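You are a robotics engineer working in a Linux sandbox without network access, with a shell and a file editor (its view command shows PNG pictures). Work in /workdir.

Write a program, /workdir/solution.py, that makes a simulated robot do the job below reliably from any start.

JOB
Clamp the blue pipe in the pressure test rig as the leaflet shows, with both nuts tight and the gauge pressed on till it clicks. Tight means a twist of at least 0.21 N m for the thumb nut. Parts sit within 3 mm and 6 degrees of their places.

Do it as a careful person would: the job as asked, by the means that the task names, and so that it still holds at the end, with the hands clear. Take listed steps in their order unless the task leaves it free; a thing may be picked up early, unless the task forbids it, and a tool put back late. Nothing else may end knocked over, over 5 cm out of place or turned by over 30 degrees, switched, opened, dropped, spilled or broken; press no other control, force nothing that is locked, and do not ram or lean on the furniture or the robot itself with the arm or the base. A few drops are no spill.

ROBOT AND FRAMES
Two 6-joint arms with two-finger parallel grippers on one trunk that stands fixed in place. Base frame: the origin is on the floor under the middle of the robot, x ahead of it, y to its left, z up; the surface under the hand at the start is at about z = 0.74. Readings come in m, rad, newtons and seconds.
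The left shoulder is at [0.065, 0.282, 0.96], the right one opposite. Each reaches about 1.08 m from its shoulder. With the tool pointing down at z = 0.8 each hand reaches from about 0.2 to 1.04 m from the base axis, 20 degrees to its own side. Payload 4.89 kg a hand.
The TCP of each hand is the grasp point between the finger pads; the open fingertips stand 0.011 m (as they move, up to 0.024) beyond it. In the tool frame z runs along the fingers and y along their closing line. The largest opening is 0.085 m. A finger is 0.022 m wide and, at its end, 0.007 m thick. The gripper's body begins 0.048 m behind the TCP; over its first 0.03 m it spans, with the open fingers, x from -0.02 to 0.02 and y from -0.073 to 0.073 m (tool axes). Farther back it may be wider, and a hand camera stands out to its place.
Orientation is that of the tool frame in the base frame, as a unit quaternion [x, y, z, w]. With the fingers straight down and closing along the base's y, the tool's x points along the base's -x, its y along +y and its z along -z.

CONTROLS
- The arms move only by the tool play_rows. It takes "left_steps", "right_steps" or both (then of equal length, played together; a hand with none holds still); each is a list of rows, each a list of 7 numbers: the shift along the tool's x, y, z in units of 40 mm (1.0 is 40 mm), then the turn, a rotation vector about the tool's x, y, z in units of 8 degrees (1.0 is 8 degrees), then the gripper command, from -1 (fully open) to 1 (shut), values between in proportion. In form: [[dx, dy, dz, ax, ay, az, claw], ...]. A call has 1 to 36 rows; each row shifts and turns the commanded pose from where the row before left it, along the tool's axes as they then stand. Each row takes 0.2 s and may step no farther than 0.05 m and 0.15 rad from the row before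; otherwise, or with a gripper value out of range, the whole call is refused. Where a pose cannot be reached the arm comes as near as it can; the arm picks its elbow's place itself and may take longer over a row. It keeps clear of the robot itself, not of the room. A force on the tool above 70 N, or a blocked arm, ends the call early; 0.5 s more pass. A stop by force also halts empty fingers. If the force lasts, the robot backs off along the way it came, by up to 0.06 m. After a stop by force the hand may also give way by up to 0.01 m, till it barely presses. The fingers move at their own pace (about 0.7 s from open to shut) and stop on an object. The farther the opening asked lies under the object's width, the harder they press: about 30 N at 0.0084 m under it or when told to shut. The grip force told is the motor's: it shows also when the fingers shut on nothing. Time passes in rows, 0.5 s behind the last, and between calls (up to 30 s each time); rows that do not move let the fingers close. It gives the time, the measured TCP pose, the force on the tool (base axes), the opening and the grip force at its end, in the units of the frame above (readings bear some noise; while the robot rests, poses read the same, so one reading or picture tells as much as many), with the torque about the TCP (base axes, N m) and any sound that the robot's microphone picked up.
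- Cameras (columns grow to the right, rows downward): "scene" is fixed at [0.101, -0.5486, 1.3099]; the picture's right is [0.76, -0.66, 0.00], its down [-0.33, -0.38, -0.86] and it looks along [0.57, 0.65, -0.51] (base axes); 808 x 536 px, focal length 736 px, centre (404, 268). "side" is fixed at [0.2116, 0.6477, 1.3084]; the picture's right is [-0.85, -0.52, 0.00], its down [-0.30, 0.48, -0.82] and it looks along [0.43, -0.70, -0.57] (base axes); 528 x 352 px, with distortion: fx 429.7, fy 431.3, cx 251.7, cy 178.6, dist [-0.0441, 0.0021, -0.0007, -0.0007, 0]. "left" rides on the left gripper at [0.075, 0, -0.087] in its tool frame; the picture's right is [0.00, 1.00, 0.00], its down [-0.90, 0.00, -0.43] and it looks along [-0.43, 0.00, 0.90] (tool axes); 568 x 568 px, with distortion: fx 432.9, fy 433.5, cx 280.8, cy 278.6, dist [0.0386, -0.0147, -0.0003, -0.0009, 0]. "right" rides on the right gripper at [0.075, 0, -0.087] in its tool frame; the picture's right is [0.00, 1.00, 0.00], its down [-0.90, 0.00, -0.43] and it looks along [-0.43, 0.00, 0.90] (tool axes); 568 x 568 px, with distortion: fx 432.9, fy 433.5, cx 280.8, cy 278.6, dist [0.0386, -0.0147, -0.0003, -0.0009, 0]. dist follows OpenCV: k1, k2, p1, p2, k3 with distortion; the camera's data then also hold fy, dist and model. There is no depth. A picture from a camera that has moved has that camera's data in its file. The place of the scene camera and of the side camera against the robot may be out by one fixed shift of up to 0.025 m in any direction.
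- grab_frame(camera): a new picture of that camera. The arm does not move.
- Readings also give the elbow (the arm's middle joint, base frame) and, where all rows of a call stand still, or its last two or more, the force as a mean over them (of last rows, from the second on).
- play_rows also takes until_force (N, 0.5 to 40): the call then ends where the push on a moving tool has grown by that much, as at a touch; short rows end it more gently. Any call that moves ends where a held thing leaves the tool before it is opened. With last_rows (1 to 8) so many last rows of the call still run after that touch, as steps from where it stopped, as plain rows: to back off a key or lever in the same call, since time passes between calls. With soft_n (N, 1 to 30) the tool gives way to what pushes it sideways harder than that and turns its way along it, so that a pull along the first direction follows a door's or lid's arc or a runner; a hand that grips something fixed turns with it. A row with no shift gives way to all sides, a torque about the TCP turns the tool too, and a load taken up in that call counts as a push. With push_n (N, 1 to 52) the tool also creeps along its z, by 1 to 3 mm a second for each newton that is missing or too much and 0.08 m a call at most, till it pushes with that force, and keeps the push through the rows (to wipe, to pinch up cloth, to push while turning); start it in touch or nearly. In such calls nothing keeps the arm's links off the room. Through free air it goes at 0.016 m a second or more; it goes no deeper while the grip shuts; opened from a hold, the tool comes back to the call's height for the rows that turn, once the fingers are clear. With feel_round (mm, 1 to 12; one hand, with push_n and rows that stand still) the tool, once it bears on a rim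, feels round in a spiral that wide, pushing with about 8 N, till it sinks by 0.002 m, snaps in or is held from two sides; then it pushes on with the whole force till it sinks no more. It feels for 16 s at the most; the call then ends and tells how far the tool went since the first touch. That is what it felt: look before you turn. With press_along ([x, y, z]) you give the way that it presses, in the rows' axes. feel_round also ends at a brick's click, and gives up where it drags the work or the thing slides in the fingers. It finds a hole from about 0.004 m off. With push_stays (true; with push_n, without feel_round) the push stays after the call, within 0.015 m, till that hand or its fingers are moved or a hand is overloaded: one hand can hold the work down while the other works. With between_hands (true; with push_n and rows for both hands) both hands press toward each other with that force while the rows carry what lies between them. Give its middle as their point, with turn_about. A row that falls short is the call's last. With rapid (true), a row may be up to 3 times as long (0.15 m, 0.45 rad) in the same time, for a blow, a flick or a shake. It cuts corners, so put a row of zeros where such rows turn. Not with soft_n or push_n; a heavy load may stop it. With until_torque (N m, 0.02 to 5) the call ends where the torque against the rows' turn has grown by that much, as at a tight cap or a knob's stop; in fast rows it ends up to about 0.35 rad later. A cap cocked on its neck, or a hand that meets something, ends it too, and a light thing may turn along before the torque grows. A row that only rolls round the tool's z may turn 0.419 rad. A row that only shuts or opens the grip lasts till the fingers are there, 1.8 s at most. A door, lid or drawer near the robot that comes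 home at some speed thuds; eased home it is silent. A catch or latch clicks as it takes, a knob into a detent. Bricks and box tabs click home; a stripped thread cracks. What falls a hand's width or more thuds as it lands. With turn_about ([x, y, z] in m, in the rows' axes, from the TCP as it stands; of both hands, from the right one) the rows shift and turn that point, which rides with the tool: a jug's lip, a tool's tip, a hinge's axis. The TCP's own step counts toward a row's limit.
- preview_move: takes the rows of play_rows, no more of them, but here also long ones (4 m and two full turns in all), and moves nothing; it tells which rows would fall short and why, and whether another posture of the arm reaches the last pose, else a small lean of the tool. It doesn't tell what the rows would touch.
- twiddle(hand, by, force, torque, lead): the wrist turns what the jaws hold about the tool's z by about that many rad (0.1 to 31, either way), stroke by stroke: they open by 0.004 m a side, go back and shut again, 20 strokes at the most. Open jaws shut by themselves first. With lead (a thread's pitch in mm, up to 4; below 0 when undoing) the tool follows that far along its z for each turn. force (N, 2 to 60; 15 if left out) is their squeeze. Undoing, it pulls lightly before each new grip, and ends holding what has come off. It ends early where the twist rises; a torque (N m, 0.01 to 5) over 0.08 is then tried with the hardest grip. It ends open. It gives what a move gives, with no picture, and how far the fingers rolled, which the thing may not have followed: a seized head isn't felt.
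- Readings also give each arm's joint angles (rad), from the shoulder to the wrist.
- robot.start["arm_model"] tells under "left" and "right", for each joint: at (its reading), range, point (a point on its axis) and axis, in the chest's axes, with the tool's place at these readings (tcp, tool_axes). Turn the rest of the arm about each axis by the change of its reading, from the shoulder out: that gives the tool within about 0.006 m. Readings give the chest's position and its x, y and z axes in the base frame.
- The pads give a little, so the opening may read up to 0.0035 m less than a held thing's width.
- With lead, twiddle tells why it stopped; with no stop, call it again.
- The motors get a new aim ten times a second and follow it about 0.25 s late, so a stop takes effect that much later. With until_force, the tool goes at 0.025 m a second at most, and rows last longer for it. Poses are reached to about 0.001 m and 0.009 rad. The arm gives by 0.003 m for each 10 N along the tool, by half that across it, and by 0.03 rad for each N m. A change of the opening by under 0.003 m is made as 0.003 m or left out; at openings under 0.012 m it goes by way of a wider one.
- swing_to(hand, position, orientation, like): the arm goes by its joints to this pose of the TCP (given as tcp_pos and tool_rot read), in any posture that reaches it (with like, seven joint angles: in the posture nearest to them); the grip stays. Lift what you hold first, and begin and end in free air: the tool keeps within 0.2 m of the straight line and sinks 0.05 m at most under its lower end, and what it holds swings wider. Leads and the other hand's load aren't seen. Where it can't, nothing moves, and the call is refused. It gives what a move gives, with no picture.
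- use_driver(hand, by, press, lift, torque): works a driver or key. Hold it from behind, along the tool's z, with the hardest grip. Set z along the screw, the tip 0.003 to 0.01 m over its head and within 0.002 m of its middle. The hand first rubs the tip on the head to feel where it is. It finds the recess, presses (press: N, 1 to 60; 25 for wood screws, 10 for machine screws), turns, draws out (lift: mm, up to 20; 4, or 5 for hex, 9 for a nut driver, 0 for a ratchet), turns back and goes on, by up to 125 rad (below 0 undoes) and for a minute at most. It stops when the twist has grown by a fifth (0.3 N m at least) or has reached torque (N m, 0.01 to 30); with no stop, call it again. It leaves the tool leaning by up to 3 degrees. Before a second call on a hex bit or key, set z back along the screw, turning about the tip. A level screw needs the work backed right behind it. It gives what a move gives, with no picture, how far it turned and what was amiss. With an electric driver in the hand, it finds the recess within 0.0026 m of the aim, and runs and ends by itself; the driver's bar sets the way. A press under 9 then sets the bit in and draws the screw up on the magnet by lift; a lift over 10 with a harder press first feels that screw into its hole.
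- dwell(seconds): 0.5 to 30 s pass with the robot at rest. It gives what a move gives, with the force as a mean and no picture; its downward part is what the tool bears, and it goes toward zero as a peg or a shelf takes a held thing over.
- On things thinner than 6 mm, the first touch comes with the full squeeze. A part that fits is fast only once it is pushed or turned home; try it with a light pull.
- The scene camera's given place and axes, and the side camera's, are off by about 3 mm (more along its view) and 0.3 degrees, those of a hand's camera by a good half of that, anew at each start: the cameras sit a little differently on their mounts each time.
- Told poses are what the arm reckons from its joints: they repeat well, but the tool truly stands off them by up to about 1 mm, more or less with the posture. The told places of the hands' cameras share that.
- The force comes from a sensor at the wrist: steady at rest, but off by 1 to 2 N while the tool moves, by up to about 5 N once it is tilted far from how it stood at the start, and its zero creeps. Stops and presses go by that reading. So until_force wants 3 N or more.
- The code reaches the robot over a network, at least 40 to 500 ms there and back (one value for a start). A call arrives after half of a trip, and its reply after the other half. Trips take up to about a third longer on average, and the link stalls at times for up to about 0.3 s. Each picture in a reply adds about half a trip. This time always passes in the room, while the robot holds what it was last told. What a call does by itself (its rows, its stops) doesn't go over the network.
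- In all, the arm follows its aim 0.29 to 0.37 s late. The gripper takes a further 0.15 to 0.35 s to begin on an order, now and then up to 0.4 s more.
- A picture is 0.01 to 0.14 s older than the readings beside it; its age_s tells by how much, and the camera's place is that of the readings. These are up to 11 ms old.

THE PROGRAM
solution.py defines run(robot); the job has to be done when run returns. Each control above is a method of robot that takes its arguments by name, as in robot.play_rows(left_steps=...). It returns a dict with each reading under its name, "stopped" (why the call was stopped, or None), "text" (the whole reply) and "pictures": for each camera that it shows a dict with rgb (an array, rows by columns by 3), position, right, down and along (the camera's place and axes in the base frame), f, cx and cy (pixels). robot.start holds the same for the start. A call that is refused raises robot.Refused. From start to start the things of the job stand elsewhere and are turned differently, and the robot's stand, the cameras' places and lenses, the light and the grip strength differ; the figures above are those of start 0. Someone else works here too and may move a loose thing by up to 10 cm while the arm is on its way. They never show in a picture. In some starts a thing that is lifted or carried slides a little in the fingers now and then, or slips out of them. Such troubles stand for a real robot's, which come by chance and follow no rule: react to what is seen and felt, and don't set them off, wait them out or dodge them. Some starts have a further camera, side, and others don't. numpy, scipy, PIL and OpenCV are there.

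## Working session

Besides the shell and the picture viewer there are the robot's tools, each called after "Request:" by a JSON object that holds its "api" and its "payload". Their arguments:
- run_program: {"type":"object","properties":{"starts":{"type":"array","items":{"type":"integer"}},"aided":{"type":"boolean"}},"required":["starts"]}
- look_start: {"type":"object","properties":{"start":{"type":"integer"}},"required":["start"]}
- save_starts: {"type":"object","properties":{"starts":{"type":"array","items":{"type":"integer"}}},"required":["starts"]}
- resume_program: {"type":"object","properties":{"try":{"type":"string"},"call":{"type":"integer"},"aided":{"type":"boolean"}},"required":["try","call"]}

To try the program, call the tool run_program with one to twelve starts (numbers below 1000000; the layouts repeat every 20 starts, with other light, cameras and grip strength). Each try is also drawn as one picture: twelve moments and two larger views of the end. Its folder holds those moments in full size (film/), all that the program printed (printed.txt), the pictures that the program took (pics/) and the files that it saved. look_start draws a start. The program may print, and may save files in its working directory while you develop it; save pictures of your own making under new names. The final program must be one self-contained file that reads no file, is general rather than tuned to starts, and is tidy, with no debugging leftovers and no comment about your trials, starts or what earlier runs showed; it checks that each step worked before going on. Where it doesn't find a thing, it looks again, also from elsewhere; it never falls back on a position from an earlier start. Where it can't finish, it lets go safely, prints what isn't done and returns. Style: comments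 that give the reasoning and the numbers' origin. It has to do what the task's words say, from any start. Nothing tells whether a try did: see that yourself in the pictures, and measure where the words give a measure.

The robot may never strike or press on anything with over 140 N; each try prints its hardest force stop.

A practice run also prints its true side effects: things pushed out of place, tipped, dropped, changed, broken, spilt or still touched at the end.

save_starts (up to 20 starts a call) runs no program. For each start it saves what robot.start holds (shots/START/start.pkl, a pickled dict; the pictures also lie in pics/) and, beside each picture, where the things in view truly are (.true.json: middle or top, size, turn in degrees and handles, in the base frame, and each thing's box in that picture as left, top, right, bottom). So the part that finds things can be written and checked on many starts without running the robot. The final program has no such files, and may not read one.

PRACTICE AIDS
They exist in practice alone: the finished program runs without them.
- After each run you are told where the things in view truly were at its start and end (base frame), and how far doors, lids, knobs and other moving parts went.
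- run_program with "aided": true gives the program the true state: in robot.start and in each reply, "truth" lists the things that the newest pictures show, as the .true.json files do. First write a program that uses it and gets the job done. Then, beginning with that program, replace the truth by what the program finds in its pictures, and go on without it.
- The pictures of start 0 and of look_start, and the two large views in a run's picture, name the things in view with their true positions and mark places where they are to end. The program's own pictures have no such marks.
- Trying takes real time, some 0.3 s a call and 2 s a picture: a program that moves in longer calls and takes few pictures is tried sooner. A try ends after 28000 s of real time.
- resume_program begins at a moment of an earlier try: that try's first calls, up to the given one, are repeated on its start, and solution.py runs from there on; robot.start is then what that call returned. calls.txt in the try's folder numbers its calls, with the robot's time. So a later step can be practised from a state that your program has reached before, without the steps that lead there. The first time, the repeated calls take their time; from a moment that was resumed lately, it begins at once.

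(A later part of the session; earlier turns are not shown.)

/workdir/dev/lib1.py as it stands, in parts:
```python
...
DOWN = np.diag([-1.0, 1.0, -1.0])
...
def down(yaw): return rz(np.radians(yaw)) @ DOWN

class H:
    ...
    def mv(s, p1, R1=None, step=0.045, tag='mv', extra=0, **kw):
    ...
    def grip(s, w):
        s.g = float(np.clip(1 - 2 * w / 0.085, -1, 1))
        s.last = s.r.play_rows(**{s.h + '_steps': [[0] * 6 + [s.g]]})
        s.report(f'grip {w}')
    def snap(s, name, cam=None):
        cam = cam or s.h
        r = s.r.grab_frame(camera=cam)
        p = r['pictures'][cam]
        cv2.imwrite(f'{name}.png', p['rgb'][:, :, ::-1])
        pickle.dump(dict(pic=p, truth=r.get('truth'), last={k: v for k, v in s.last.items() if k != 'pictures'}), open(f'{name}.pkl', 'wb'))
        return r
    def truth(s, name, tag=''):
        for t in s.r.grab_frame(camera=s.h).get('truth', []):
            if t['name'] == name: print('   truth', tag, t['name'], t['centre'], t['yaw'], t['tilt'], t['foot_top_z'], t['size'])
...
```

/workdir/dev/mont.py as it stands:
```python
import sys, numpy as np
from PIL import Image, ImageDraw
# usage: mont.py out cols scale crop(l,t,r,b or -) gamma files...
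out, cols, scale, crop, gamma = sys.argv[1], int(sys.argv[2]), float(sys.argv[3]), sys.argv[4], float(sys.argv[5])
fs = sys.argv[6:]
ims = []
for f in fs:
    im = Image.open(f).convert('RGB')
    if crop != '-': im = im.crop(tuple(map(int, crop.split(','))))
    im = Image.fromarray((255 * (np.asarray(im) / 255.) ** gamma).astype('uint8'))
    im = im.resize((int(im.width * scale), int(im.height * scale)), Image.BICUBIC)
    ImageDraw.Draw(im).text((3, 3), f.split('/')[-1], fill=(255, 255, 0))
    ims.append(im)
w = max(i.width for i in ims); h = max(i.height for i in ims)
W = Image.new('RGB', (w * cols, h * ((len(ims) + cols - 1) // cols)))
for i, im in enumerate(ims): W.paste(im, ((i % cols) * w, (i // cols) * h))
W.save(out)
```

```bash
cd /workdir; R=$(ls -d runs/* | tail -1); cat $R/printed.txt; python3 dev/mont.py tmp/a.png 4 1.2 120,170,450,500 0.6 $R/r_{a,b,c,over,near,d3,d5,down,rel,end}.png
```

```text
mv [ 0.5001 -0.4999  1.0808] err [0.1 0.1 0.8] [ 0.2 -0.1  0. ] F [-0.1, 0.5, -0.3] T [-0.08, 0.0, 0.0] w 0.0851 0.0 t 1.7
mv [0.6607 0.3403 0.9503] err [-0.3  0.3  0.3] [-0.1  0.1  0. ] F [0.1, 0.5, -0.1] T [-0.07, 0.0, 0.01] w 0.0851 0.1 t 4.0
grip 0.066 [0.6608 0.3403 0.9501] err [-0.2  0.3  0.1] [0. 0. 0.] F [-0.1, 0.0, 0.2] T [0.01, -0.02, 0.01] w 0.0664 0.0 t 5.7
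mv [0.6605 0.3398 0.7648] err [-0.5 -0.2  0.3] [0.  0.1 0. ] F [0.3, 0.7, 0.0] T [-0.1, 0.04, 0.01] w 0.0664 0.1 t 7.8
grip 0.045 [0.6603 0.3399 0.7651] err [-0.7 -0.1  0.6] [0. 0. 0.] F [0.2, 0.3, 2.1] T [-0.06, 0.05, 0.0] w 0.044 1.5 t 9.8
mv [0.6604 0.3397 0.7802] err [-0.6 -0.3  0.2] [0. 0. 0.] F [0.3, -0.1, -0.6] T [0.02, 0.05, -0.01] w 0.044 1.8 t 11.7
   truth  seal ring [0.661, 0.34, 0.76] -122.0 0 [0.755, 0.765] [0.054, 0.054, 0.01]
dwell [0.6605 0.3398 0.7802] err [-0.5 -0.2  0.2] [0. 0. 0.] F [0.2, 0.4, -0.4] T [-0.05, 0.04, -0.02] w 0.044 0.9 t 23.8
   truth  seal ring [0.661, 0.34, 0.76] -122.0 0 [0.755, 0.765] [0.054, 0.054, 0.01]
mv [0.6603 0.3398 0.9901] err [-0.7 -0.2  0.1] [0. 0. 0.] F [0.5, 0.9, -0.4] T [-0.13, 0.08, -0.02] w 0.044 1.6 t 27.0
   truth  seal ring [0.661, 0.34, 0.97] -122.0 0 [0.965, 0.975] [0.054, 0.054, 0.01]
mv [0.6302 0.0231 0.9898] err [-0.8  0.1 -0.2] [ 0.1 -0.1  0. ] F [-0.1, 0.3, -0.9] T [-0.03, -0.02, 0.0] w 0.044 1.6 t 30.3
   truth  seal ring [0.631, 0.022, 0.97] -159.0 0 [0.965, 0.976] [0.054, 0.054, 0.01]
mv [0.6311 0.0228 0.8208] err [ 0.1 -0.2  0.8] [ 0.1 -0.   0. ] F [0.4, 0.5, 0.2] T [-0.07, 0.05, 0.02] w 0.044 0.9 t 33.7
   truth  seal ring [0.632, 0.022, 0.8] -159.0 0 [0.795, 0.805] [0.054, 0.054, 0.01]
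mv [0.631  0.0226 0.8166] err [ 0.  -0.4  0.4] [-0.  -0.1  0. ] F [0.5, -0.2, 0.3] T [0.04, 0.07, 0.01] w 0.044 0.9 t 36.2
   truth  seal ring [0.632, 0.022, 0.796] -159.0 0 [0.791, 0.801] [0.054, 0.054, 0.01]
mv [0.6313 0.0227 0.8133] err [ 0.3 -0.3  0.9] [-0.  -0.1  0. ] F [0.6, 0.2, -0.2] T [-0.02, 0.07, 0.01] w 0.044 1.3 t 38.0
   truth  seal ring [0.632, 0.022, 0.793] -159.0 0 [0.788, 0.798] [0.054, 0.054, 0.01]
mv [0.6309 0.0225 0.8098] err [-0.1 -0.5  1.2] [-0.  -0.1  0. ] F [-0.1, -0.5, 1.8] T [-0.05, 0.04, 0.02] w 0.044 1.4 t 39.8
   truth  seal ring [0.632, 0.022, 0.79] -159.0 4 [0.783, 0.797] [0.054, 0.054, 0.01]
mv [0.6313 0.0226 0.8075] err [ 0.3 -0.4  2.7] [ 0.1 -0.1  0. ] F [0.1, 0.5, 5.3] T [-0.06, 0.07, 0.01] w 0.0464 7.1 t 41.7
   truth  seal ring [0.632, 0.022, 0.789] -159.0 6 [0.78, 0.798] [0.054, 0.054, 0.01]
mv [0.6314 0.0232 0.8038] err [0.4 0.2 2.8] [ 0.1 -0.1  0. ] F [-0.1, 2.1, 7.7] T [0.04, -0.01, -0.02] w 0.0456 6.6 t 44.8
   truth  seal ring [0.632, 0.022, 0.789] -160.0 6 [0.78, 0.797] [0.054, 0.054, 0.01]
mv [0.6305 0.0238 0.7978] err [-0.5  0.8  0.6] [ 0.2 -0.1  0. ] F [-1.3, 1.9, 1.1] T [0.01, -0.03, 0.0] w 0.0536 25.9 t 47.4
   truth  seal ring [0.631, 0.023, 0.782] -162.0 7 [0.773, 0.792] [0.054, 0.054, 0.01]
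mv [0.6302 0.024  0.7946] err [-0.8  1.   1.2] [ 0.2 -0.1  0. ] F [-1.3, 2.2, 2.4] T [0.03, 0.12, 0.02] w 0.0536 25.9 t 49.9
   truth  seal ring [0.631, 0.023, 0.779] -162.0 7 [0.77, 0.789] [0.054, 0.054, 0.01]
mv [0.6301 0.0238 0.7926] err [-0.9  0.8  3. ] [0.3 0.1 0. ] F [-3.9, 5.0, 6.2] T [0.11, 0.19, 0.01] w 0.0536 25.9 t 51.7
   truth  seal ring [0.631, 0.023, 0.777] -161.0 7 [0.767, 0.786] [0.054, 0.054, 0.01]
mv [0.63   0.0241 0.7892] err [-1.   1.1  3.4] [ 0.4 -0.   0. ] F [-4.5, 5.4, 7.5] T [0.08, 0.1, 0.01] w 0.0536 25.5 t 53.5
   truth  seal ring [0.631, 0.023, 0.773] -161.0 7 [0.763, 0.783] [0.054, 0.054, 0.01]
mv [0.6298 0.024  0.7852] err [-1.2  1.   3.2] [ 0.4 -0.   0. ] F [-3.5, 4.7, 6.5] T [0.11, 0.13, 0.02] w 0.0536 26.2 t 55.4
   truth  seal ring [0.631, 0.023, 0.769] -162.0 7 [0.76, 0.779] [0.054, 0.054, 0.01]
grip 0.06 [0.63   0.0242 0.7839] err [-1.   1.2  1.9] [ 0.2 -0.1  0. ] F [0.6, 0.4, 0.4] T [-0.06, 0.08, 0.01] w 0.0595 0.0 t 58.6
   truth  seal ring [0.631, 0.023, 0.768] -162.0 7 [0.759, 0.778] [0.054, 0.054, 0.01]
mv [0.6304 0.023  0.9907] err [-0.6  0.   0.7] [ 0.2 -0.1  0. ] F [-0.2, 0.1, 0.0] T [-0.01, -0.02, -0.02] w 0.06 0.0 t 62.2
   truth  seal ring [0.631, 0.023, 0.768] -162.0 7 [0.759, 0.778] [0.054, 0.054, 0.01]
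```

View /workdir/tmp/a.png

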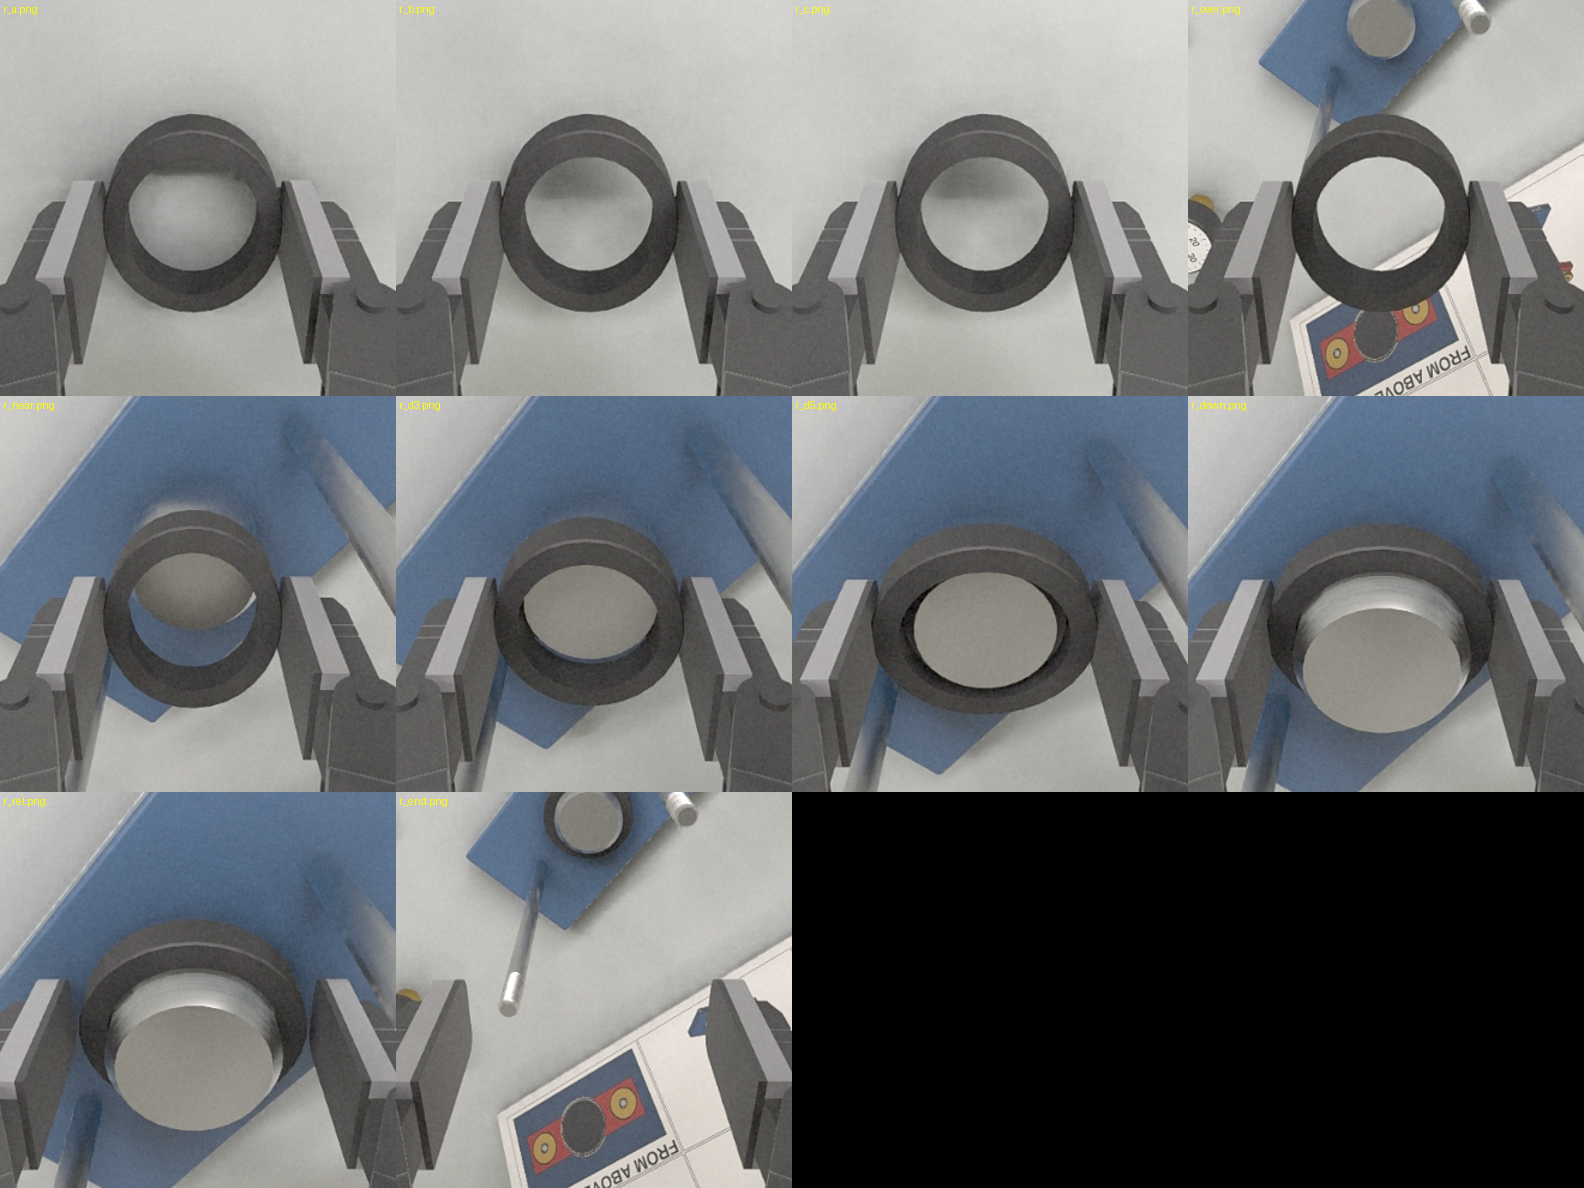

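```bash
cd /workdir; cat > dev/e6.py <<'EOF'

def tip(w): return 0.0246 - 0.057 * (1 - np.sqrt(1 - ((w / 2 - 0.0055) / 0.057) ** 2))
def run(robot):
    T = {}
    for t in robot.start['truth']: T.setdefault(t['name'], t)
    L = H(robot, 'left'); R = H(robot, 'right')
    R.mv([0.5, -0.5, 1.08])
    ring = T['seal ring']['centre'][:2]; base = T['pipe test base']['centre'][:2]; yaw = T['pipe test base']['yaw']
    L.mv(ring + [0.95], DOWN); L.grip(0.066)
    L.mv(ring + [0.7645]); L.grip(0.045)
    L.mv(ring + [0.99]); L.mv(base + [0.99], down(yaw - 140))
    L.mv(base + [0.82], step=0.03)
    L.mv(base + [0.800], step=0.002, until_force=3); L.truth('seal ring')
    L.grip(0.057); L.snap('ring_rel'); L.truth('seal ring')
    L.mv(base + [0.99], step=0.03)
    pipe = T['water pipe']['centre'][:2]
    L.grip(0.07); L.mv(pipe + [0.99], DOWN); L.mv(pipe + [0.84]); L.grip(0)
    L.mv(pipe + [1.05]); L.mv(base + [1.05], down(yaw - 140)); L.snap('pipe_held')
    L.mv(base + [0.895]); L.snap('pipe_near'); L.mv(base + [0.86], step=0.003, until_force=10); L.truth('water pipe'); L.grip(0.065)
    L.mv(base + [0.99]); L.snap('pipe_done'); L.truth('water pipe'); L.truth('seal ring')
    plug = T['end plug']['centre'][:2]
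    L.grip(0.03); L.mv(plug + [0.99], DOWN); L.mv(plug + [0.7935]); L.grip(0)
    L.mv(plug + [1.0]); L.mv(base + [1.0], down(yaw - 140)); L.mv(base + [0.94]); L.snap('plug_near')
    L.mv(base + [0.91], step=0.003, until_force=10); L.truth('end plug'); L.grip(0.03)
    L.mv(base + [0.99]); L.snap('plug_done'); L.truth('end plug')
    L.mv([0.5, 0.5, 1.08], DOWN)
    bar = T['clamp bar']['centre'][:2]
    R.grip(0.056); R.mv(bar + [0.99], down(T['clamp bar']['yaw'] - 180)); R.mv(bar + [0.766]); R.grip(0)
    R.mv(bar + [0.99]); R.mv(base + [0.99], down(yaw - 180)); R.mv(base + [0.95]); R.snap('bar_near'); R.truth('clamp bar')
    R.mv(base + [0.91], step=0.003, until_force=8); R.snap('bar_down'); R.truth('clamp bar')
EOF
cat dev/lib1.py dev/e6.py > solution.py
```

```text
(no output)
```

Request:
{"api": "run_program", "payload": {"starts": [4], "aided": true}}

```text
start 4: the program ran to its end; ended at 98 s after 57 calls; force stops 0; side effects: rig yoke is still touched; picture: runs/008_start4/film.png
truly, at the start (base frame, m): pipe test base middle [0.631, 0.023, 0.83], turned 103.0 degrees; seal ring middle [0.661, 0.34, 0.745], turned -122.0 degrees; water pipe middle [0.605, 0.226, 0.795], turned 76.0 degrees; end plug middle [0.427, 0.235, 0.766], turned -83.0 degrees; clamp bar middle [0.52, -0.321, 0.746], turned 139.0 degrees; thumb nut middle [0.545, -0.097, 0.747], turned 66.0 degrees; thumb nut middle [0.764, -0.408, 0.747], turned -67.0 degrees; pressure gauge middle [0.668, -0.179, 0.765], turned -18.0 degrees; gauge holder middle [0.66, -0.31, 0.751], turned -90.0 degrees
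truly, at the end (base frame, m): pipe test base middle [0.631, 0.023, 0.83], turned 103.0 degrees; seal ring middle [0.63, 0.024, 0.763], turned -161.0 degrees; water pipe middle [0.631, 0.023, 0.823], turned 40.0 degrees; end plug middle [0.447, 0.289, 0.759], turned 49.0 degrees; clamp bar middle [0.631, 0.023, 0.89], turned 103.0 degrees; thumb nut middle [0.545, -0.097, 0.747], turned 66.0 degrees; thumb nut middle [0.764, -0.408, 0.747], turned -67.0 degrees; pressure gauge middle [0.668, -0.179, 0.765], turned -18.0 degrees; leaflet middle [0.891, 0.012, 0.873], turned -90.0 degrees; gauge holder middle [0.66, -0.31, 0.751], turned -90.0 degrees
 54.3
mv [0.427  0.2364 0.7919] err [ 0.   1.4 -1.6] [ 0.2 -0.1 -0.2] F [0.1, 0.4, -0.2] T [-0.07, -0.02, 0.01] w 0.0333 0.3 t 56.3
grip 0 [0.4274 0.2361 0.7933] err [ 0.4  1.1 -0.2] [-0.1 -0.2 -0.2] F [-0.4, -0.2, -0.1] T [0.04, -0.05, 0.01] w 0.0 20.9 t 58.2
mv [0.4265 0.2361 0.999 ] err [-0.5  1.1 -1. ] [-0.1 -0.2 -0.2] F [0.0, 0.8, -0.4] T [-0.12, 0.01, -0.03] w 0.0 21.2 t 60.3
mv [0.6298 0.0231 0.9999] err [-1.2  0.1 -0.1] [ 0.1 -0.  -0.3] F [-0.2, 0.4, 0.2] T [-0.07, -0.02, 0.0] w 0.0 20.9 t 62.8
mv [0.6302 0.0239 0.9394] err [-0.8  0.9 -0.6] [ 0.   0.  -0.3] F [-0.1, 0.1, 0.9] T [-0.01, -0.03, 0.01] w 0.0 20.4 t 64.3
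mv [0.6302 0.0234 0.9096] err [-0.8  0.4 -0.4] [ 0.   0.  -0.3] F [0.2, 0.3, 0.5] T [-0.04, 0.02, 0.01] w 0.0 21.3 t 68.0
   truth  end plug [0.447, 0.289, 0.759] 49.0 129 [0.713, 0.806] [0.054, 0.054, 0.052]
grip 0.03 [0.6302 0.0234 0.9097] err [-0.8  0.4 -0.3] [ 0.   0.  -0.3] F [0.0, 0.4, 0.3] T [-0.05, 0.0, 0.0] w 0.0301 0.1 t 70.4
mv [0.6297 0.0235 0.9894] err [-1.3  0.5 -0.6] [-0.  -0.1 -0.3] F [0.2, 0.6, 0.0] T [-0.07, 0.02, -0.01] w 0.0301 0.0 t 71.8
   truth  end plug [0.447, 0.289, 0.759] 49.0 129 [0.713, 0.806] [0.054, 0.054, 0.052]
mv [0.4997 0.5003 1.0801] err [-0.3  0.3  0.1] [-0.1 -0.2 -0.1] F [0.2, -0.4, -0.2] T [0.08, 0.02, -0.02] w 0.0301 0.1 t 76.5
grip 0.056 [ 0.5    -0.4995  1.0804] err [0.  0.5 0.4] [0. 0. 0.] F [-0.1, -1.1, -0.6] T [0.16, -0.01, -0.01] w 0.056 0.1 t 78.4
mv [ 0.5199 -0.3209  0.9901] err [-0.1  0.1  0.1] [-0.   0.3  0. ] F [0.6, -1.2, -0.1] T [0.17, 0.08, -0.01] w 0.0563 0.1 t 80.8
mv [ 0.5194 -0.3205  0.7663] err [-0.6  0.5  0.3] [-0.1  0.4 -0.1] F [0.5, -0.3, 0.1] T [0.05, 0.07, 0.0] w 0.056 0.0 t 82.9
grip 0 [ 0.5193 -0.3205  0.766 ] err [-0.7  0.5  0. ] [-0.2  0.2 -0.1] F [-0.1, -0.7, 1.9] T [0.11, 0.16, 0.03] w 0.036 25.3 t 85.3
mv [ 0.5195 -0.3204  0.9901] err [-0.5  0.6  0.1] [-0.1  0.1 -0.1] F [0.3, -0.8, -1.8] T [0.13, 0.05, -0.01] w 0.036 26.3 t 87.3
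mv [0.6307 0.0234 0.9902] err [-0.3  0.4  0.2] [-0.2  0.3  0.1] F [-1.1, -0.7, -2.7] T [0.11, -0.17, 0.0] w 0.036 25.7 t 90.2
mv [0.6309 0.0236 0.9507] err [-0.1  0.6  0.7] [-0.2  0.1  0.1] F [0.6, -0.4, -1.5] T [0.05, 0.07, 0.01] w 0.036 26.1 t 91.5
   truth  clamp bar [0.631, 0.023, 0.931] 103.0 0 [0.925, 0.937] [0.128, 0.036, 0.012]
mv [0.6309 0.0237 0.9096] err [-0.1  0.7 -0.4] [-0.2  0.1  0.1] F [0.5, -0.3, -1.5] T [0.06, 0.08, 0.0] w 0.036 26.2 t 96.5
   truth  clamp bar [0.631, 0.023, 0.89] 103.0 0 [0.884, 0.896] [0.128, 0.036, 0.012]
```

```bash
cd /workdir; R=$(ls -d runs/* | tail -1); grep -E "truth|stopped|grip|hear|sound" $R/printed.txt | cut -c1-260; python3 dev/mont.py tmp/a.png 4 0.9 60,120,508,568 0.6 $R/{ring_rel,pipe_held,pipe_near,pipe_done,plug_near,plug_done,bar_near,bar_down}.png; tail -3 $R/calls.txt
```

```text
grip 0.066 [0.6603 0.3403 0.95  ] err [-0.7  0.3  0. ] [0. 0. 0.] F [0.0, 0.2, 0.5] T [-0.03, 0.0, 0.02] w 0.0664 0.1 t 5.7
grip 0.045 [0.6606 0.3406 0.7653] err [-0.4  0.6  0.8] [0. 0. 0.] F [0.5, 0.1, 0.2] T [-0.05, 0.09, 0.0] w 0.044 1.8 t 9.6
mv [0.631  0.0228 0.8095] err [ 0.  -0.2  9.5] [-0.1  0.   0. ] F [0.9, -0.1, 0.2] T [0.03, 0.13, 0.0] w 0.044 1.3 t 19.4 stopped in row 8 (left hand): the force on the tool changed by as much as was asked; the commanded pose now lies on the row's line, as far
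   truth  seal ring [0.632, 0.022, 0.791] -160.0 5 [0.783, 0.799] [0.054, 0.054, 0.01]
grip 0.057 [0.631  0.0228 0.8098] err [0.  0.  0.3] [0. 0. 0.] F [1.1, -0.1, 0.4] T [0.03, 0.15, 0.0] w 0.0576 0.1 t 21.6
   truth  seal ring [0.632, 0.022, 0.781] -160.0 19 [0.765, 0.797] [0.054, 0.054, 0.01]
grip 0.07 [0.6305 0.0228 0.9902] err [-0.5 -0.2  0.2] [0. 0. 0.] F [0.5, 0.4, -0.1] T [-0.03, 0.06, -0.02] w 0.0707 0.2 t 26.9
grip 0 [0.6043 0.2259 0.8409] err [-0.7 -0.1  0.9] [-0.1 -0.2 -0.2] F [-0.2, 0.0, 0.3] T [0.03, -0.01, 0.01] w 0.0483 25.2 t 33.4
mv [0.6314 0.0231 0.8691] err [0.4 0.1 9.1] [0.  0.1 0.2] F [-0.4, 1.1, 1.0] T [-0.13, -0.02, 0.02] w 0.0483 25.2 t 44.2 stopped in row 12 (left hand): the force on the tool changed by as much as was asked; the commanded pose now lies on the row's line, as far
   truth  water pipe [0.632, 0.023, 0.823] 40.0 1 [0.768, 0.878] [0.05, 0.05, 0.11]
grip 0.065 [0.6313 0.023  0.8691] err [-0.1 -0.1  0. ] [0. 0. 0.] F [-0.3, 0.8, 0.3] T [-0.1, -0.05, 0.01] w 0.0648 0.1 t 46.5
   truth  water pipe [0.631, 0.023, 0.823] 40.0 0 [0.768, 0.878] [0.05, 0.05, 0.11]
   truth  seal ring [0.63, 0.024, 0.763] -161.0 0 [0.758, 0.768] [0.054, 0.054, 0.01]
grip 0.03 [0.6302 0.0232 0.99  ] err [-0.8  0.2  0. ] [0. 0. 0.] F [0.5, 1.2, -0.7] T [-0.17, 0.07, -0.01] w 0.0296 0.1 t 51.8
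grip 0 [0.4274 0.2361 0.7933] err [ 0.4  1.1 -0.2] [-0.1 -0.2 -0.2] F [-0.4, -0.2, -0.1] T [0.04, -0.05, 0.01] w 0.0 20.9 t 58.2
   truth  end plug [0.447, 0.289, 0.759] 49.0 129 [0.713, 0.806] [0.054, 0.054, 0.052]
grip 0.03 [0.6302 0.0234 0.9097] err [-0.8  0.4 -0.3] [ 0.   0.  -0.3] F [0.0, 0.4, 0.3] T [-0.05, 0.0, 0.0] w 0.0301 0.1 t 70.4
   truth  end plug [0.447, 0.289, 0.759] 49.0 129 [0.713, 0.806] [0.054, 0.054, 0.052]
grip 0.056 [ 0.5    -0.4995  1.0804] err [0.  0.5 0.4] [0. 0. 0.] F [-0.1, -1.1, -0.6] T [0.16, -0.01, -0.01] w 0.056 0.1 t 78.4
grip 0 [ 0.5193 -0.3205  0.766 ] err [-0.7  0.5  0. ] [-0.2  0.2 -0.1] F [-0.1, -0.7, 1.9] T [0.11, 0.16, 0.03] w 0.036 25.3 t 85.3
   truth  clamp bar [0.631, 0.023, 0.931] 103.0 0 [0.925, 0.937] [0.128, 0.036, 0.012]
   truth  clamp bar [0.631, 0.023, 0.89] 103.0 0 [0.884, 0.896] [0.128, 0.036, 0.012]
55 96.5 s play_rows
56 96.9 s grab_frame
57 97.5 s grab_frame
```

View /workdir/tmp/a.png

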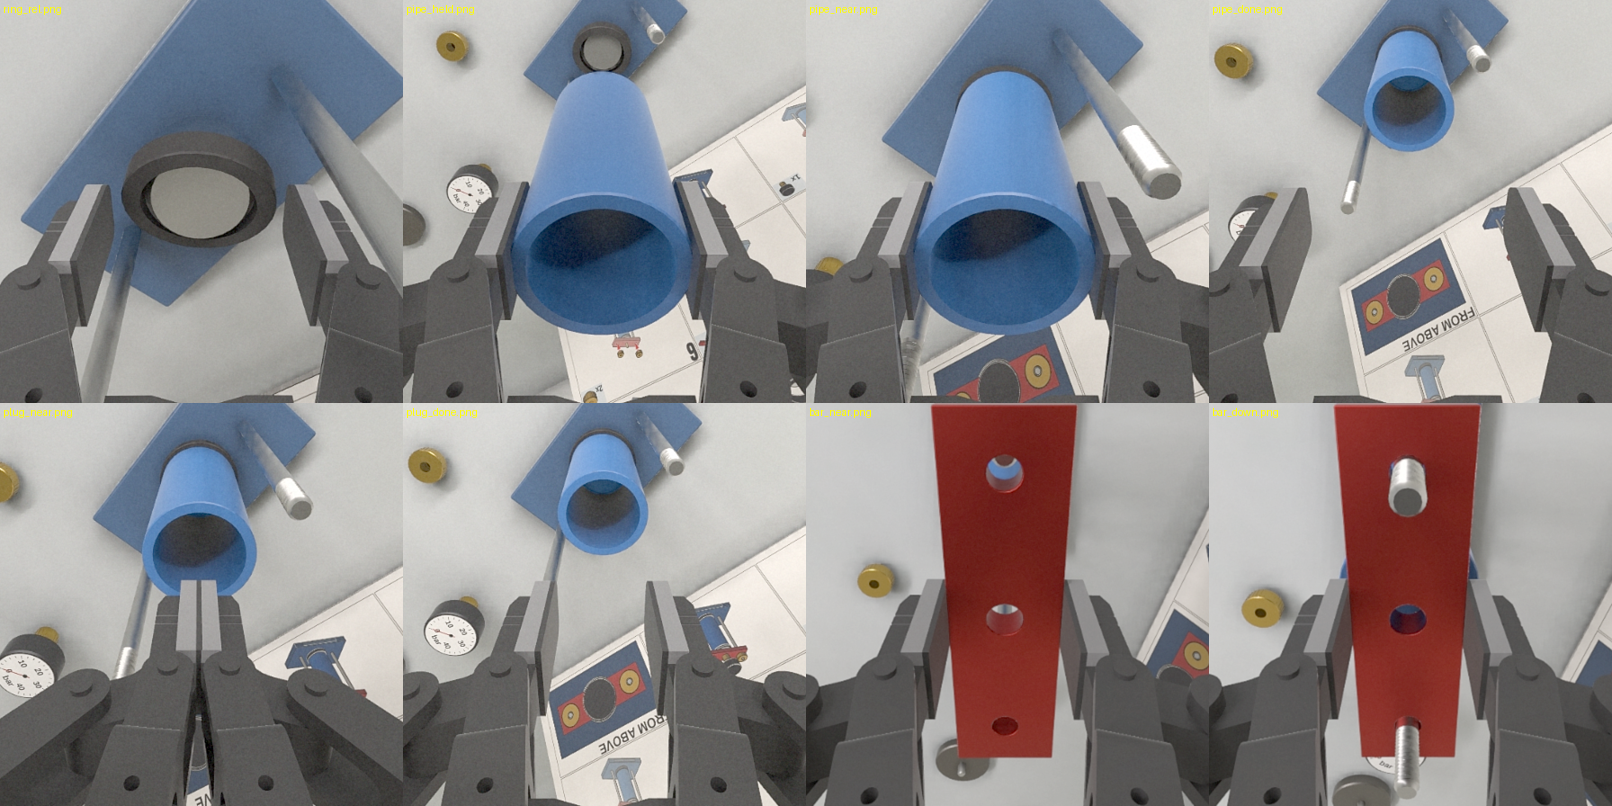

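```bash
cd /workdir; R=runs/008_start4; sed -n 20,34p $R/printed.txt | cut -c1-220; ls $R/film; cat $R/calls.txt | sed -n 28,40p
```

```text
mv [0.6306 0.0234 0.8952] err [-0.4  0.4  0.2] [0.  0.1 0.2] F [-0.1, 0.3, 1.1] T [0.09, 0.16, 0.01] w 0.0483 25.3 t 40.2
mv [0.6314 0.0231 0.8691] err [0.4 0.1 9.1] [0.  0.1 0.2] F [-0.4, 1.1, 1.0] T [-0.13, -0.02, 0.02] w 0.0483 25.2 t 44.2 stopped in row 12 (left hand): the force on the tool changed by as much as was asked; the commanded
   truth  water pipe [0.632, 0.023, 0.823] 40.0 1 [0.768, 0.878] [0.05, 0.05, 0.11]
grip 0.065 [0.6313 0.023  0.8691] err [-0.1 -0.1  0. ] [0. 0. 0.] F [-0.3, 0.8, 0.3] T [-0.1, -0.05, 0.01] w 0.0648 0.1 t 46.5
mv [0.63   0.0233 0.99  ] err [-1.   0.3  0. ] [-0.1 -0.1  0. ] F [0.8, 1.0, -0.4] T [-0.14, 0.12, -0.02] w 0.0648 0.1 t 48.2
   truth  water pipe [0.631, 0.023, 0.823] 40.0 0 [0.768, 0.878] [0.05, 0.05, 0.11]
   truth  seal ring [0.63, 0.024, 0.763] -161.0 0 [0.758, 0.768] [0.054, 0.054, 0.01]
grip 0.03 [0.6302 0.0232 0.99  ] err [-0.8  0.2  0. ] [0. 0. 0.] F [0.5, 1.2, -0.7] T [-0.17, 0.07, -0.01] w 0.0296 0.1 t 51.8
mv [0.4266 0.2354 0.9891] err [-0.4  0.4 -0.9] [-0.3 -0.1 -0.2] F [0.7, 0.1, -0.9] T [0.02, 0.11, 0.0] w 0.0296 0.2 t 54.3
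mv [0.427  0.2364 0.7919] err [ 0.   1.4 -1.6] [ 0.2 -0.1 -0.2] F [0.1, 0.4, -0.2] T [-0.07, -0.02, 0.01] w 0.0333 0.3 t 56.3
grip 0 [0.4274 0.2361 0.7933] err [ 0.4  1.1 -0.2] [-0.1 -0.2 -0.2] F [-0.4, -0.2, -0.1] T [0.04, -0.05, 0.01] w 0.0 20.9 t 58.2
mv [0.4265 0.2361 0.999 ] err [-0.5  1.1 -1. ] [-0.1 -0.2 -0.2] F [0.0, 0.8, -0.4] T [-0.12, 0.01, -0.03] w 0.0 21.2 t 60.3
mv [0.6298 0.0231 0.9999] err [-1.2  0.1 -0.1] [ 0.1 -0.  -0.3] F [-0.2, 0.4, 0.2] T [-0.07, -0.02, 0.0] w 0.0 20.9 t 62.8
mv [0.6302 0.0239 0.9394] err [-0.8  0.9 -0.6] [ 0.   0.  -0.3] F [-0.1, 0.1, 0.9] T [-0.01, -0.03, 0.01] w 0.0 20.4 t 64.3
mv [0.6302 0.0234 0.9096] err [-0.8  0.4 -0.4] [ 0.   0.  -0.3] F [0.2, 0.3, 0.5] T [-0.04, 0.02, 0.01] w 0.0 21.3 t 68.0
00_0s.png
01_6s.png
02_19s.png
03_25s.png
04_38s.png
05_44s.png
06_56s.png
07_63s.png
08_76s.png
09_83s.png
10_96s.png
11_98s.png
28 48.5 s grab_frame
29 49.1 s grab_frame
30 49.7 s grab_frame
31 51.8 s play_rows
32 54.3 s play_rows
33 56.3 s play_rows
34 58.2 s play_rows
35 60.3 s play_rows
36 62.8 s play_rows
37 64.3 s play_rows
38 64.7 s grab_frame
39 68.0 s play_rows
40 68.3 s grab_frame
```

View /workdir/runs/008_start4/film.png

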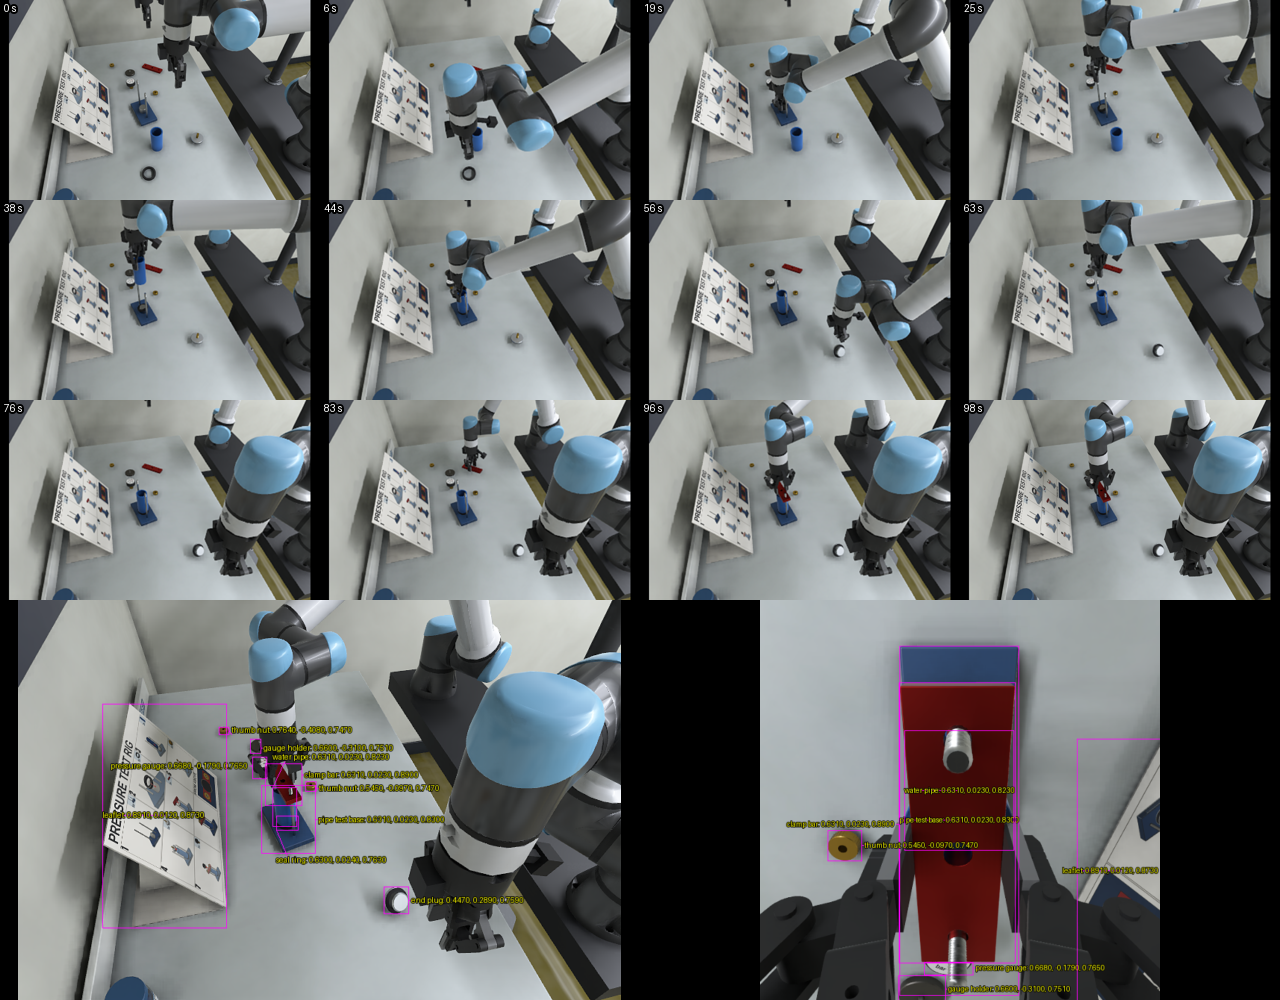

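```bash
cd /workdir; cat > dev/e7.py <<'EOF'

def run(robot):
    L = H(robot, 'left'); R = H(robot, 'right')
    base = [0.631, 0.023]; yaw = 103; plug = [0.427, 0.235]; bar = [0.52, -0.321]
    L.mv(plug + [0.99], DOWN); L.truth('end plug'); L.mv(plug + [0.85]); L.truth('end plug'); L.mv(plug + [0.7935], step=0.01); L.grip(0)
    L.mv(plug + [1.0]); L.mv(base + [1.0], down(yaw - 140)); L.mv(base + [0.94], step=0.02); L.snap('plug_near')
    L.mv(base + [0.91], step=0.003, until_force=10); L.truth('end plug'); L.grip(0.03)
    L.mv(base + [0.99]); L.snap('plug_done'); L.truth('end plug')
    L.mv([0.5, 0.5, 1.08], DOWN)
    R.grip(0.056); R.mv(bar + [0.99], down(139 - 180)); R.mv(bar + [0.80]); R.mv(bar + [0.766], step=0.01); R.grip(0)
    R.mv(bar + [0.99]); R.mv(base + [0.99], down(yaw - 180)); R.mv(base + [0.95], step=0.02); R.snap('bar_near'); R.truth('clamp bar')
    R.mv(base + [0.91], step=0.003, until_force=8); R.snap('bar_down'); R.truth('clamp bar')
    R.grip(0.05); R.mv(base + [0.99]); R.snap('bar_done')
    nut = [0.545, -0.097]
    rod = list(np.array(base) + 0.047 * np.array([np.cos(np.radians(yaw)), np.sin(np.radians(yaw))]))
    R.mv(nut + [0.99], DOWN); R.mv(nut + [0.80]); R.mv(nut + [0.7685], step=0.01); R.grip(0)
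    R.mv(nut + [0.99]); R.mv(rod + [0.99], down(yaw - 180)); R.mv(rod + [0.958], step=0.01); R.snap('nut_near'); R.truth('thumb nut')
    R.mv(rod + [0.93], step=0.002, until_force=5); R.snap('nut_down'); R.truth('thumb nut')
EOF
cat dev/lib1.py dev/e7.py > solution.py
```

```text
(no output)
```

Request:
{"api": "resume_program", "payload": {"try": "runs/008_start4", "call": 31, "aided": true}}

```text
start 4: the program ran to its end; ended at 129 s after 45 calls; force stops 0; side effects: rig nut0 is still touched; picture: runs/009_start4/film.png
truly, at the start (base frame, m): pipe test base middle [0.631, 0.023, 0.83], turned 103.0 degrees; seal ring middle [0.661, 0.34, 0.745], turned -122.0 degrees; water pipe middle [0.605, 0.226, 0.795], turned 76.0 degrees; end plug middle [0.427, 0.235, 0.766], turned -83.0 degrees; clamp bar middle [0.52, -0.321, 0.746], turned 139.0 degrees; thumb nut middle [0.545, -0.097, 0.747], turned 66.0 degrees; thumb nut middle [0.764, -0.408, 0.747], turned -67.0 degrees; pressure gauge middle [0.668, -0.179, 0.765], turned -18.0 degrees; gauge holder middle [0.66, -0.31, 0.751], turned -90.0 degrees
truly, at the end (base frame, m): pipe test base middle [0.631, 0.023, 0.83], turned 103.0 degrees; seal ring middle [0.63, 0.024, 0.763], turned -161.0 degrees; water pipe middle [0.631, 0.023, 0.823], turned 40.0 degrees; end plug middle [0.447, 0.299, 0.766], turned -85.0 degrees; clamp bar middle [0.631, 0.023, 0.884], turned 103.0 degrees; thumb nut middle [0.62, 0.069, 0.915], turned -10.0 degrees; thumb nut middle [0.764, -0.408, 0.747], turned -67.0 degrees; pressure gauge middle [0.668, -0.179, 0.765], turned -18.0 degrees; leaflet middle [0.891, 0.012, 0.873], turned -90.0 degrees; gauge holder middle [0.66,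 -0.31, 0.751], turned -90.0 degrees
1  0.1] F [0.1, -1.5, 1.3] T [0.25, 0.25, 0.03] w 0.036 26.1 t 90.4
mv [ 0.5193 -0.321   0.9893] err [-0.7  0.  -0.7] [-0.  -0.1  0.1] F [0.0, -0.4, -2.7] T [0.08, 0.01, -0.02] w 0.036 25.6 t 92.5
mv [0.6303 0.0235 0.9893] err [-0.7  0.5 -0.7] [0.1 0.1 0.2] F [-0.1, -0.9, -2.3] T [0.14, -0.02, 0.0] w 0.036 26.0 t 95.4
mv [0.6307 0.0236 0.9497] err [-0.3  0.6 -0.3] [0.1 0.1 0.2] F [0.7, -1.2, -1.4] T [0.16, 0.11, 0.0] w 0.036 25.9 t 97.0
   truth  clamp bar [0.631, 0.023, 0.93] 104.0 0 [0.924, 0.937] [0.128, 0.036, 0.012]
mv [0.6306 0.0231 0.9094] err [-0.4  0.1 -0.6] [0.1 0.1 0.2] F [0.0, -0.9, -1.2] T [0.15, 0.0, 0.0] w 0.036 25.3 t 102.1
   truth  clamp bar [0.631, 0.023, 0.89] 104.0 0 [0.883, 0.896] [0.128, 0.036, 0.012]
grip 0.05 [0.6306 0.0231 0.9095] err [-0.4  0.1 -0.5] [0.1 0.1 0.2] F [0.2, -0.9, 0.1] T [0.14, 0.01, 0.01] w 0.0496 0.0 t 104.9
mv [0.6306 0.0231 0.9895] err [-0.4  0.1 -0.5] [0.1 0.1 0.2] F [0.0, -0.5, -0.3] T [0.08, 0.01, -0.01] w 0.0496 0.0 t 106.4
mv [ 0.5449 -0.097   0.9892] err [-0.1  0.  -0.8] [ 0.1 -0.1  0.1] F [0.4, -0.6, -0.6] T [0.1, 0.07, 0.0] w 0.0496 0.0 t 110.0
mv [ 0.5446 -0.0968  0.7992] err [-0.4  0.2 -0.8] [0.  0.  0.1] F [0.1, -0.7, 0.1] T [0.1, 0.01, 0.01] w 0.0496 0.0 t 112.1
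mv [ 0.5446 -0.0969  0.7677] err [-0.4  0.1 -0.8] [0.  0.  0.1] F [0.4, -0.2, -0.2] T [0.04, 0.06, 0.0] w 0.0496 0.1 t 114.0
grip 0 [ 0.5445 -0.097   0.7678] err [-0.5  0.  -0.7] [0.  0.  0.1] F [0.5, -0.5, 0.0] T [0.06, 0.08, 0.0] w 0.0275 25.8 t 115.9
mv [ 0.5446 -0.0973  0.989 ] err [-0.4 -0.3 -1. ] [ 0.  -0.1  0.1] F [0.8, -0.7, -1.4] T [0.1, 0.11, 0.0] w 0.0275 26.0 t 117.9
mv [0.62   0.0686 0.9889] err [-0.4 -0.2 -1.1] [-0.1  0.1  0.3] F [0.4, -1.2, -0.9] T [0.19, 0.04, 0.0] w 0.0275 25.3 t 121.0
mv [0.62   0.0685 0.9575] err [-0.4 -0.3 -0.5] [0.  0.  0.3] F [0.3, -0.8, -0.4] T [0.12, 0.05, 0.01] w 0.0275 25.5 t 122.9
   truth  thumb nut [0.62, 0.068, 0.937] -11.0 1 [0.93, 0.945] [0.028, 0.028, 0.015]
   truth  thumb nut [0.764, -0.408, 0.747] -67.0 0 [0.74, 0.755] [0.028, 0.028, 0.015]
mv [0.62   0.0696 0.9351] err [-0.4  0.8  5.1] [0.1 0.1 0.3] F [1.5, 3.0, 0.2] T [0.12, 0.08, 0.01] w 0.0275 25.8 t 127.6 stopped in row 13 (right hand): the force on the tool changed by as much as was asked; the commanded pose now lies on the row's line, as far along as the tool got
   truth  thumb nut [0.62, 0.069, 0.915] -10.0 0 [0.907, 0.922] [0.028, 0.028, 0.015]
   truth  thumb nut [0.764, -0.408, 0.747] -67.0 0 [0.74, 0.755] [0.028, 0.028, 0.015]
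```

```bash
cd /workdir; R=$(ls -d runs/* | tail -1); echo $R; grep -E "truth|stopped|grip|hear|sound" $R/printed.txt | cut -c1-260; python3 dev/mont.py tmp/a.png 4 0.9 60,120,508,568 0.6 $R/{plug_near,plug_done,bar_near,bar_down,bar_done,nut_near,nut_down}.png; tail -6 $R/calls.txt
```

```text
runs/009_start4
   truth  end plug [0.427, 0.235, 0.766] -83.0 0 [0.74, 0.792] [0.054, 0.054, 0.052]
   truth  end plug [0.447, 0.299, 0.766] -85.0 0 [0.74, 0.793] [0.054, 0.054, 0.052]
grip 0 [0.4282 0.2356 0.7928] err [ 1.2  0.6 -0.7] [-0.1  0.  -0.3] F [0.6, 0.4, 0.8] T [-0.04, 0.09, 0.02] w 0.0 21.2 t 61.5
   truth  end plug [0.447, 0.299, 0.766] -85.0 0 [0.74, 0.793] [0.054, 0.054, 0.052]
grip 0.03 [0.6308 0.0232 0.91  ] err [-0.2  0.2  0. ] [-0.  -0.1 -0.1] F [0.4, 0.2, 0.0] T [-0.01, 0.06, 0.0] w 0.0301 0.1 t 74.1
   truth  end plug [0.447, 0.299, 0.766] -85.0 0 [0.74, 0.793] [0.054, 0.054, 0.052]
grip 0.056 [ 0.5    -0.4996  1.0804] err [0.1 0.  0. ] [0. 0. 0.] F [0.1, -0.8, -0.6] T [0.11, 0.03, 0.0] w 0.056 0.1 t 82.1
grip 0 [ 0.5197 -0.321   0.7655] err [-0.3  0.  -0.5] [-0.  -0.1  0.1] F [0.1, -1.5, 1.3] T [0.25, 0.25, 0.03] w 0.036 26.1 t 90.4
   truth  clamp bar [0.631, 0.023, 0.93] 104.0 0 [0.924, 0.937] [0.128, 0.036, 0.012]
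   truth  clamp bar [0.631, 0.023, 0.89] 104.0 0 [0.883, 0.896] [0.128, 0.036, 0.012]
grip 0.05 [0.6306 0.0231 0.9095] err [-0.4  0.1 -0.5] [0.1 0.1 0.2] F [0.2, -0.9, 0.1] T [0.14, 0.01, 0.01] w 0.0496 0.0 t 104.9
grip 0 [ 0.5445 -0.097   0.7678] err [-0.5  0.  -0.7] [0.  0.  0.1] F [0.5, -0.5, 0.0] T [0.06, 0.08, 0.0] w 0.0275 25.8 t 115.9
   truth  thumb nut [0.62, 0.068, 0.937] -11.0 1 [0.93, 0.945] [0.028, 0.028, 0.015]
   truth  thumb nut [0.764, -0.408, 0.747] -67.0 0 [0.74, 0.755] [0.028, 0.028, 0.015]
mv [0.62   0.0696 0.9351] err [-0.4  0.8  5.1] [0.1 0.1 0.3] F [1.5, 3.0, 0.2] T [0.12, 0.08, 0.01] w 0.0275 25.8 t 127.6 stopped in row 13 (right hand): the force on the tool changed by as much as was asked; the commanded pose now lies on the row's line, as f
   truth  thumb nut [0.62, 0.069, 0.915] -10.0 0 [0.907, 0.922] [0.028, 0.028, 0.015]
   truth  thumb nut [0.764, -0.408, 0.747] -67.0 0 [0.74, 0.755] [0.028, 0.028, 0.015]
71 122.9 s play_rows
72 123.2 s grab_frame
73 123.8 s grab_frame
74 127.6 s play_rows
75 128.0 s grab_frame
76 128.5 s grab_frame
```

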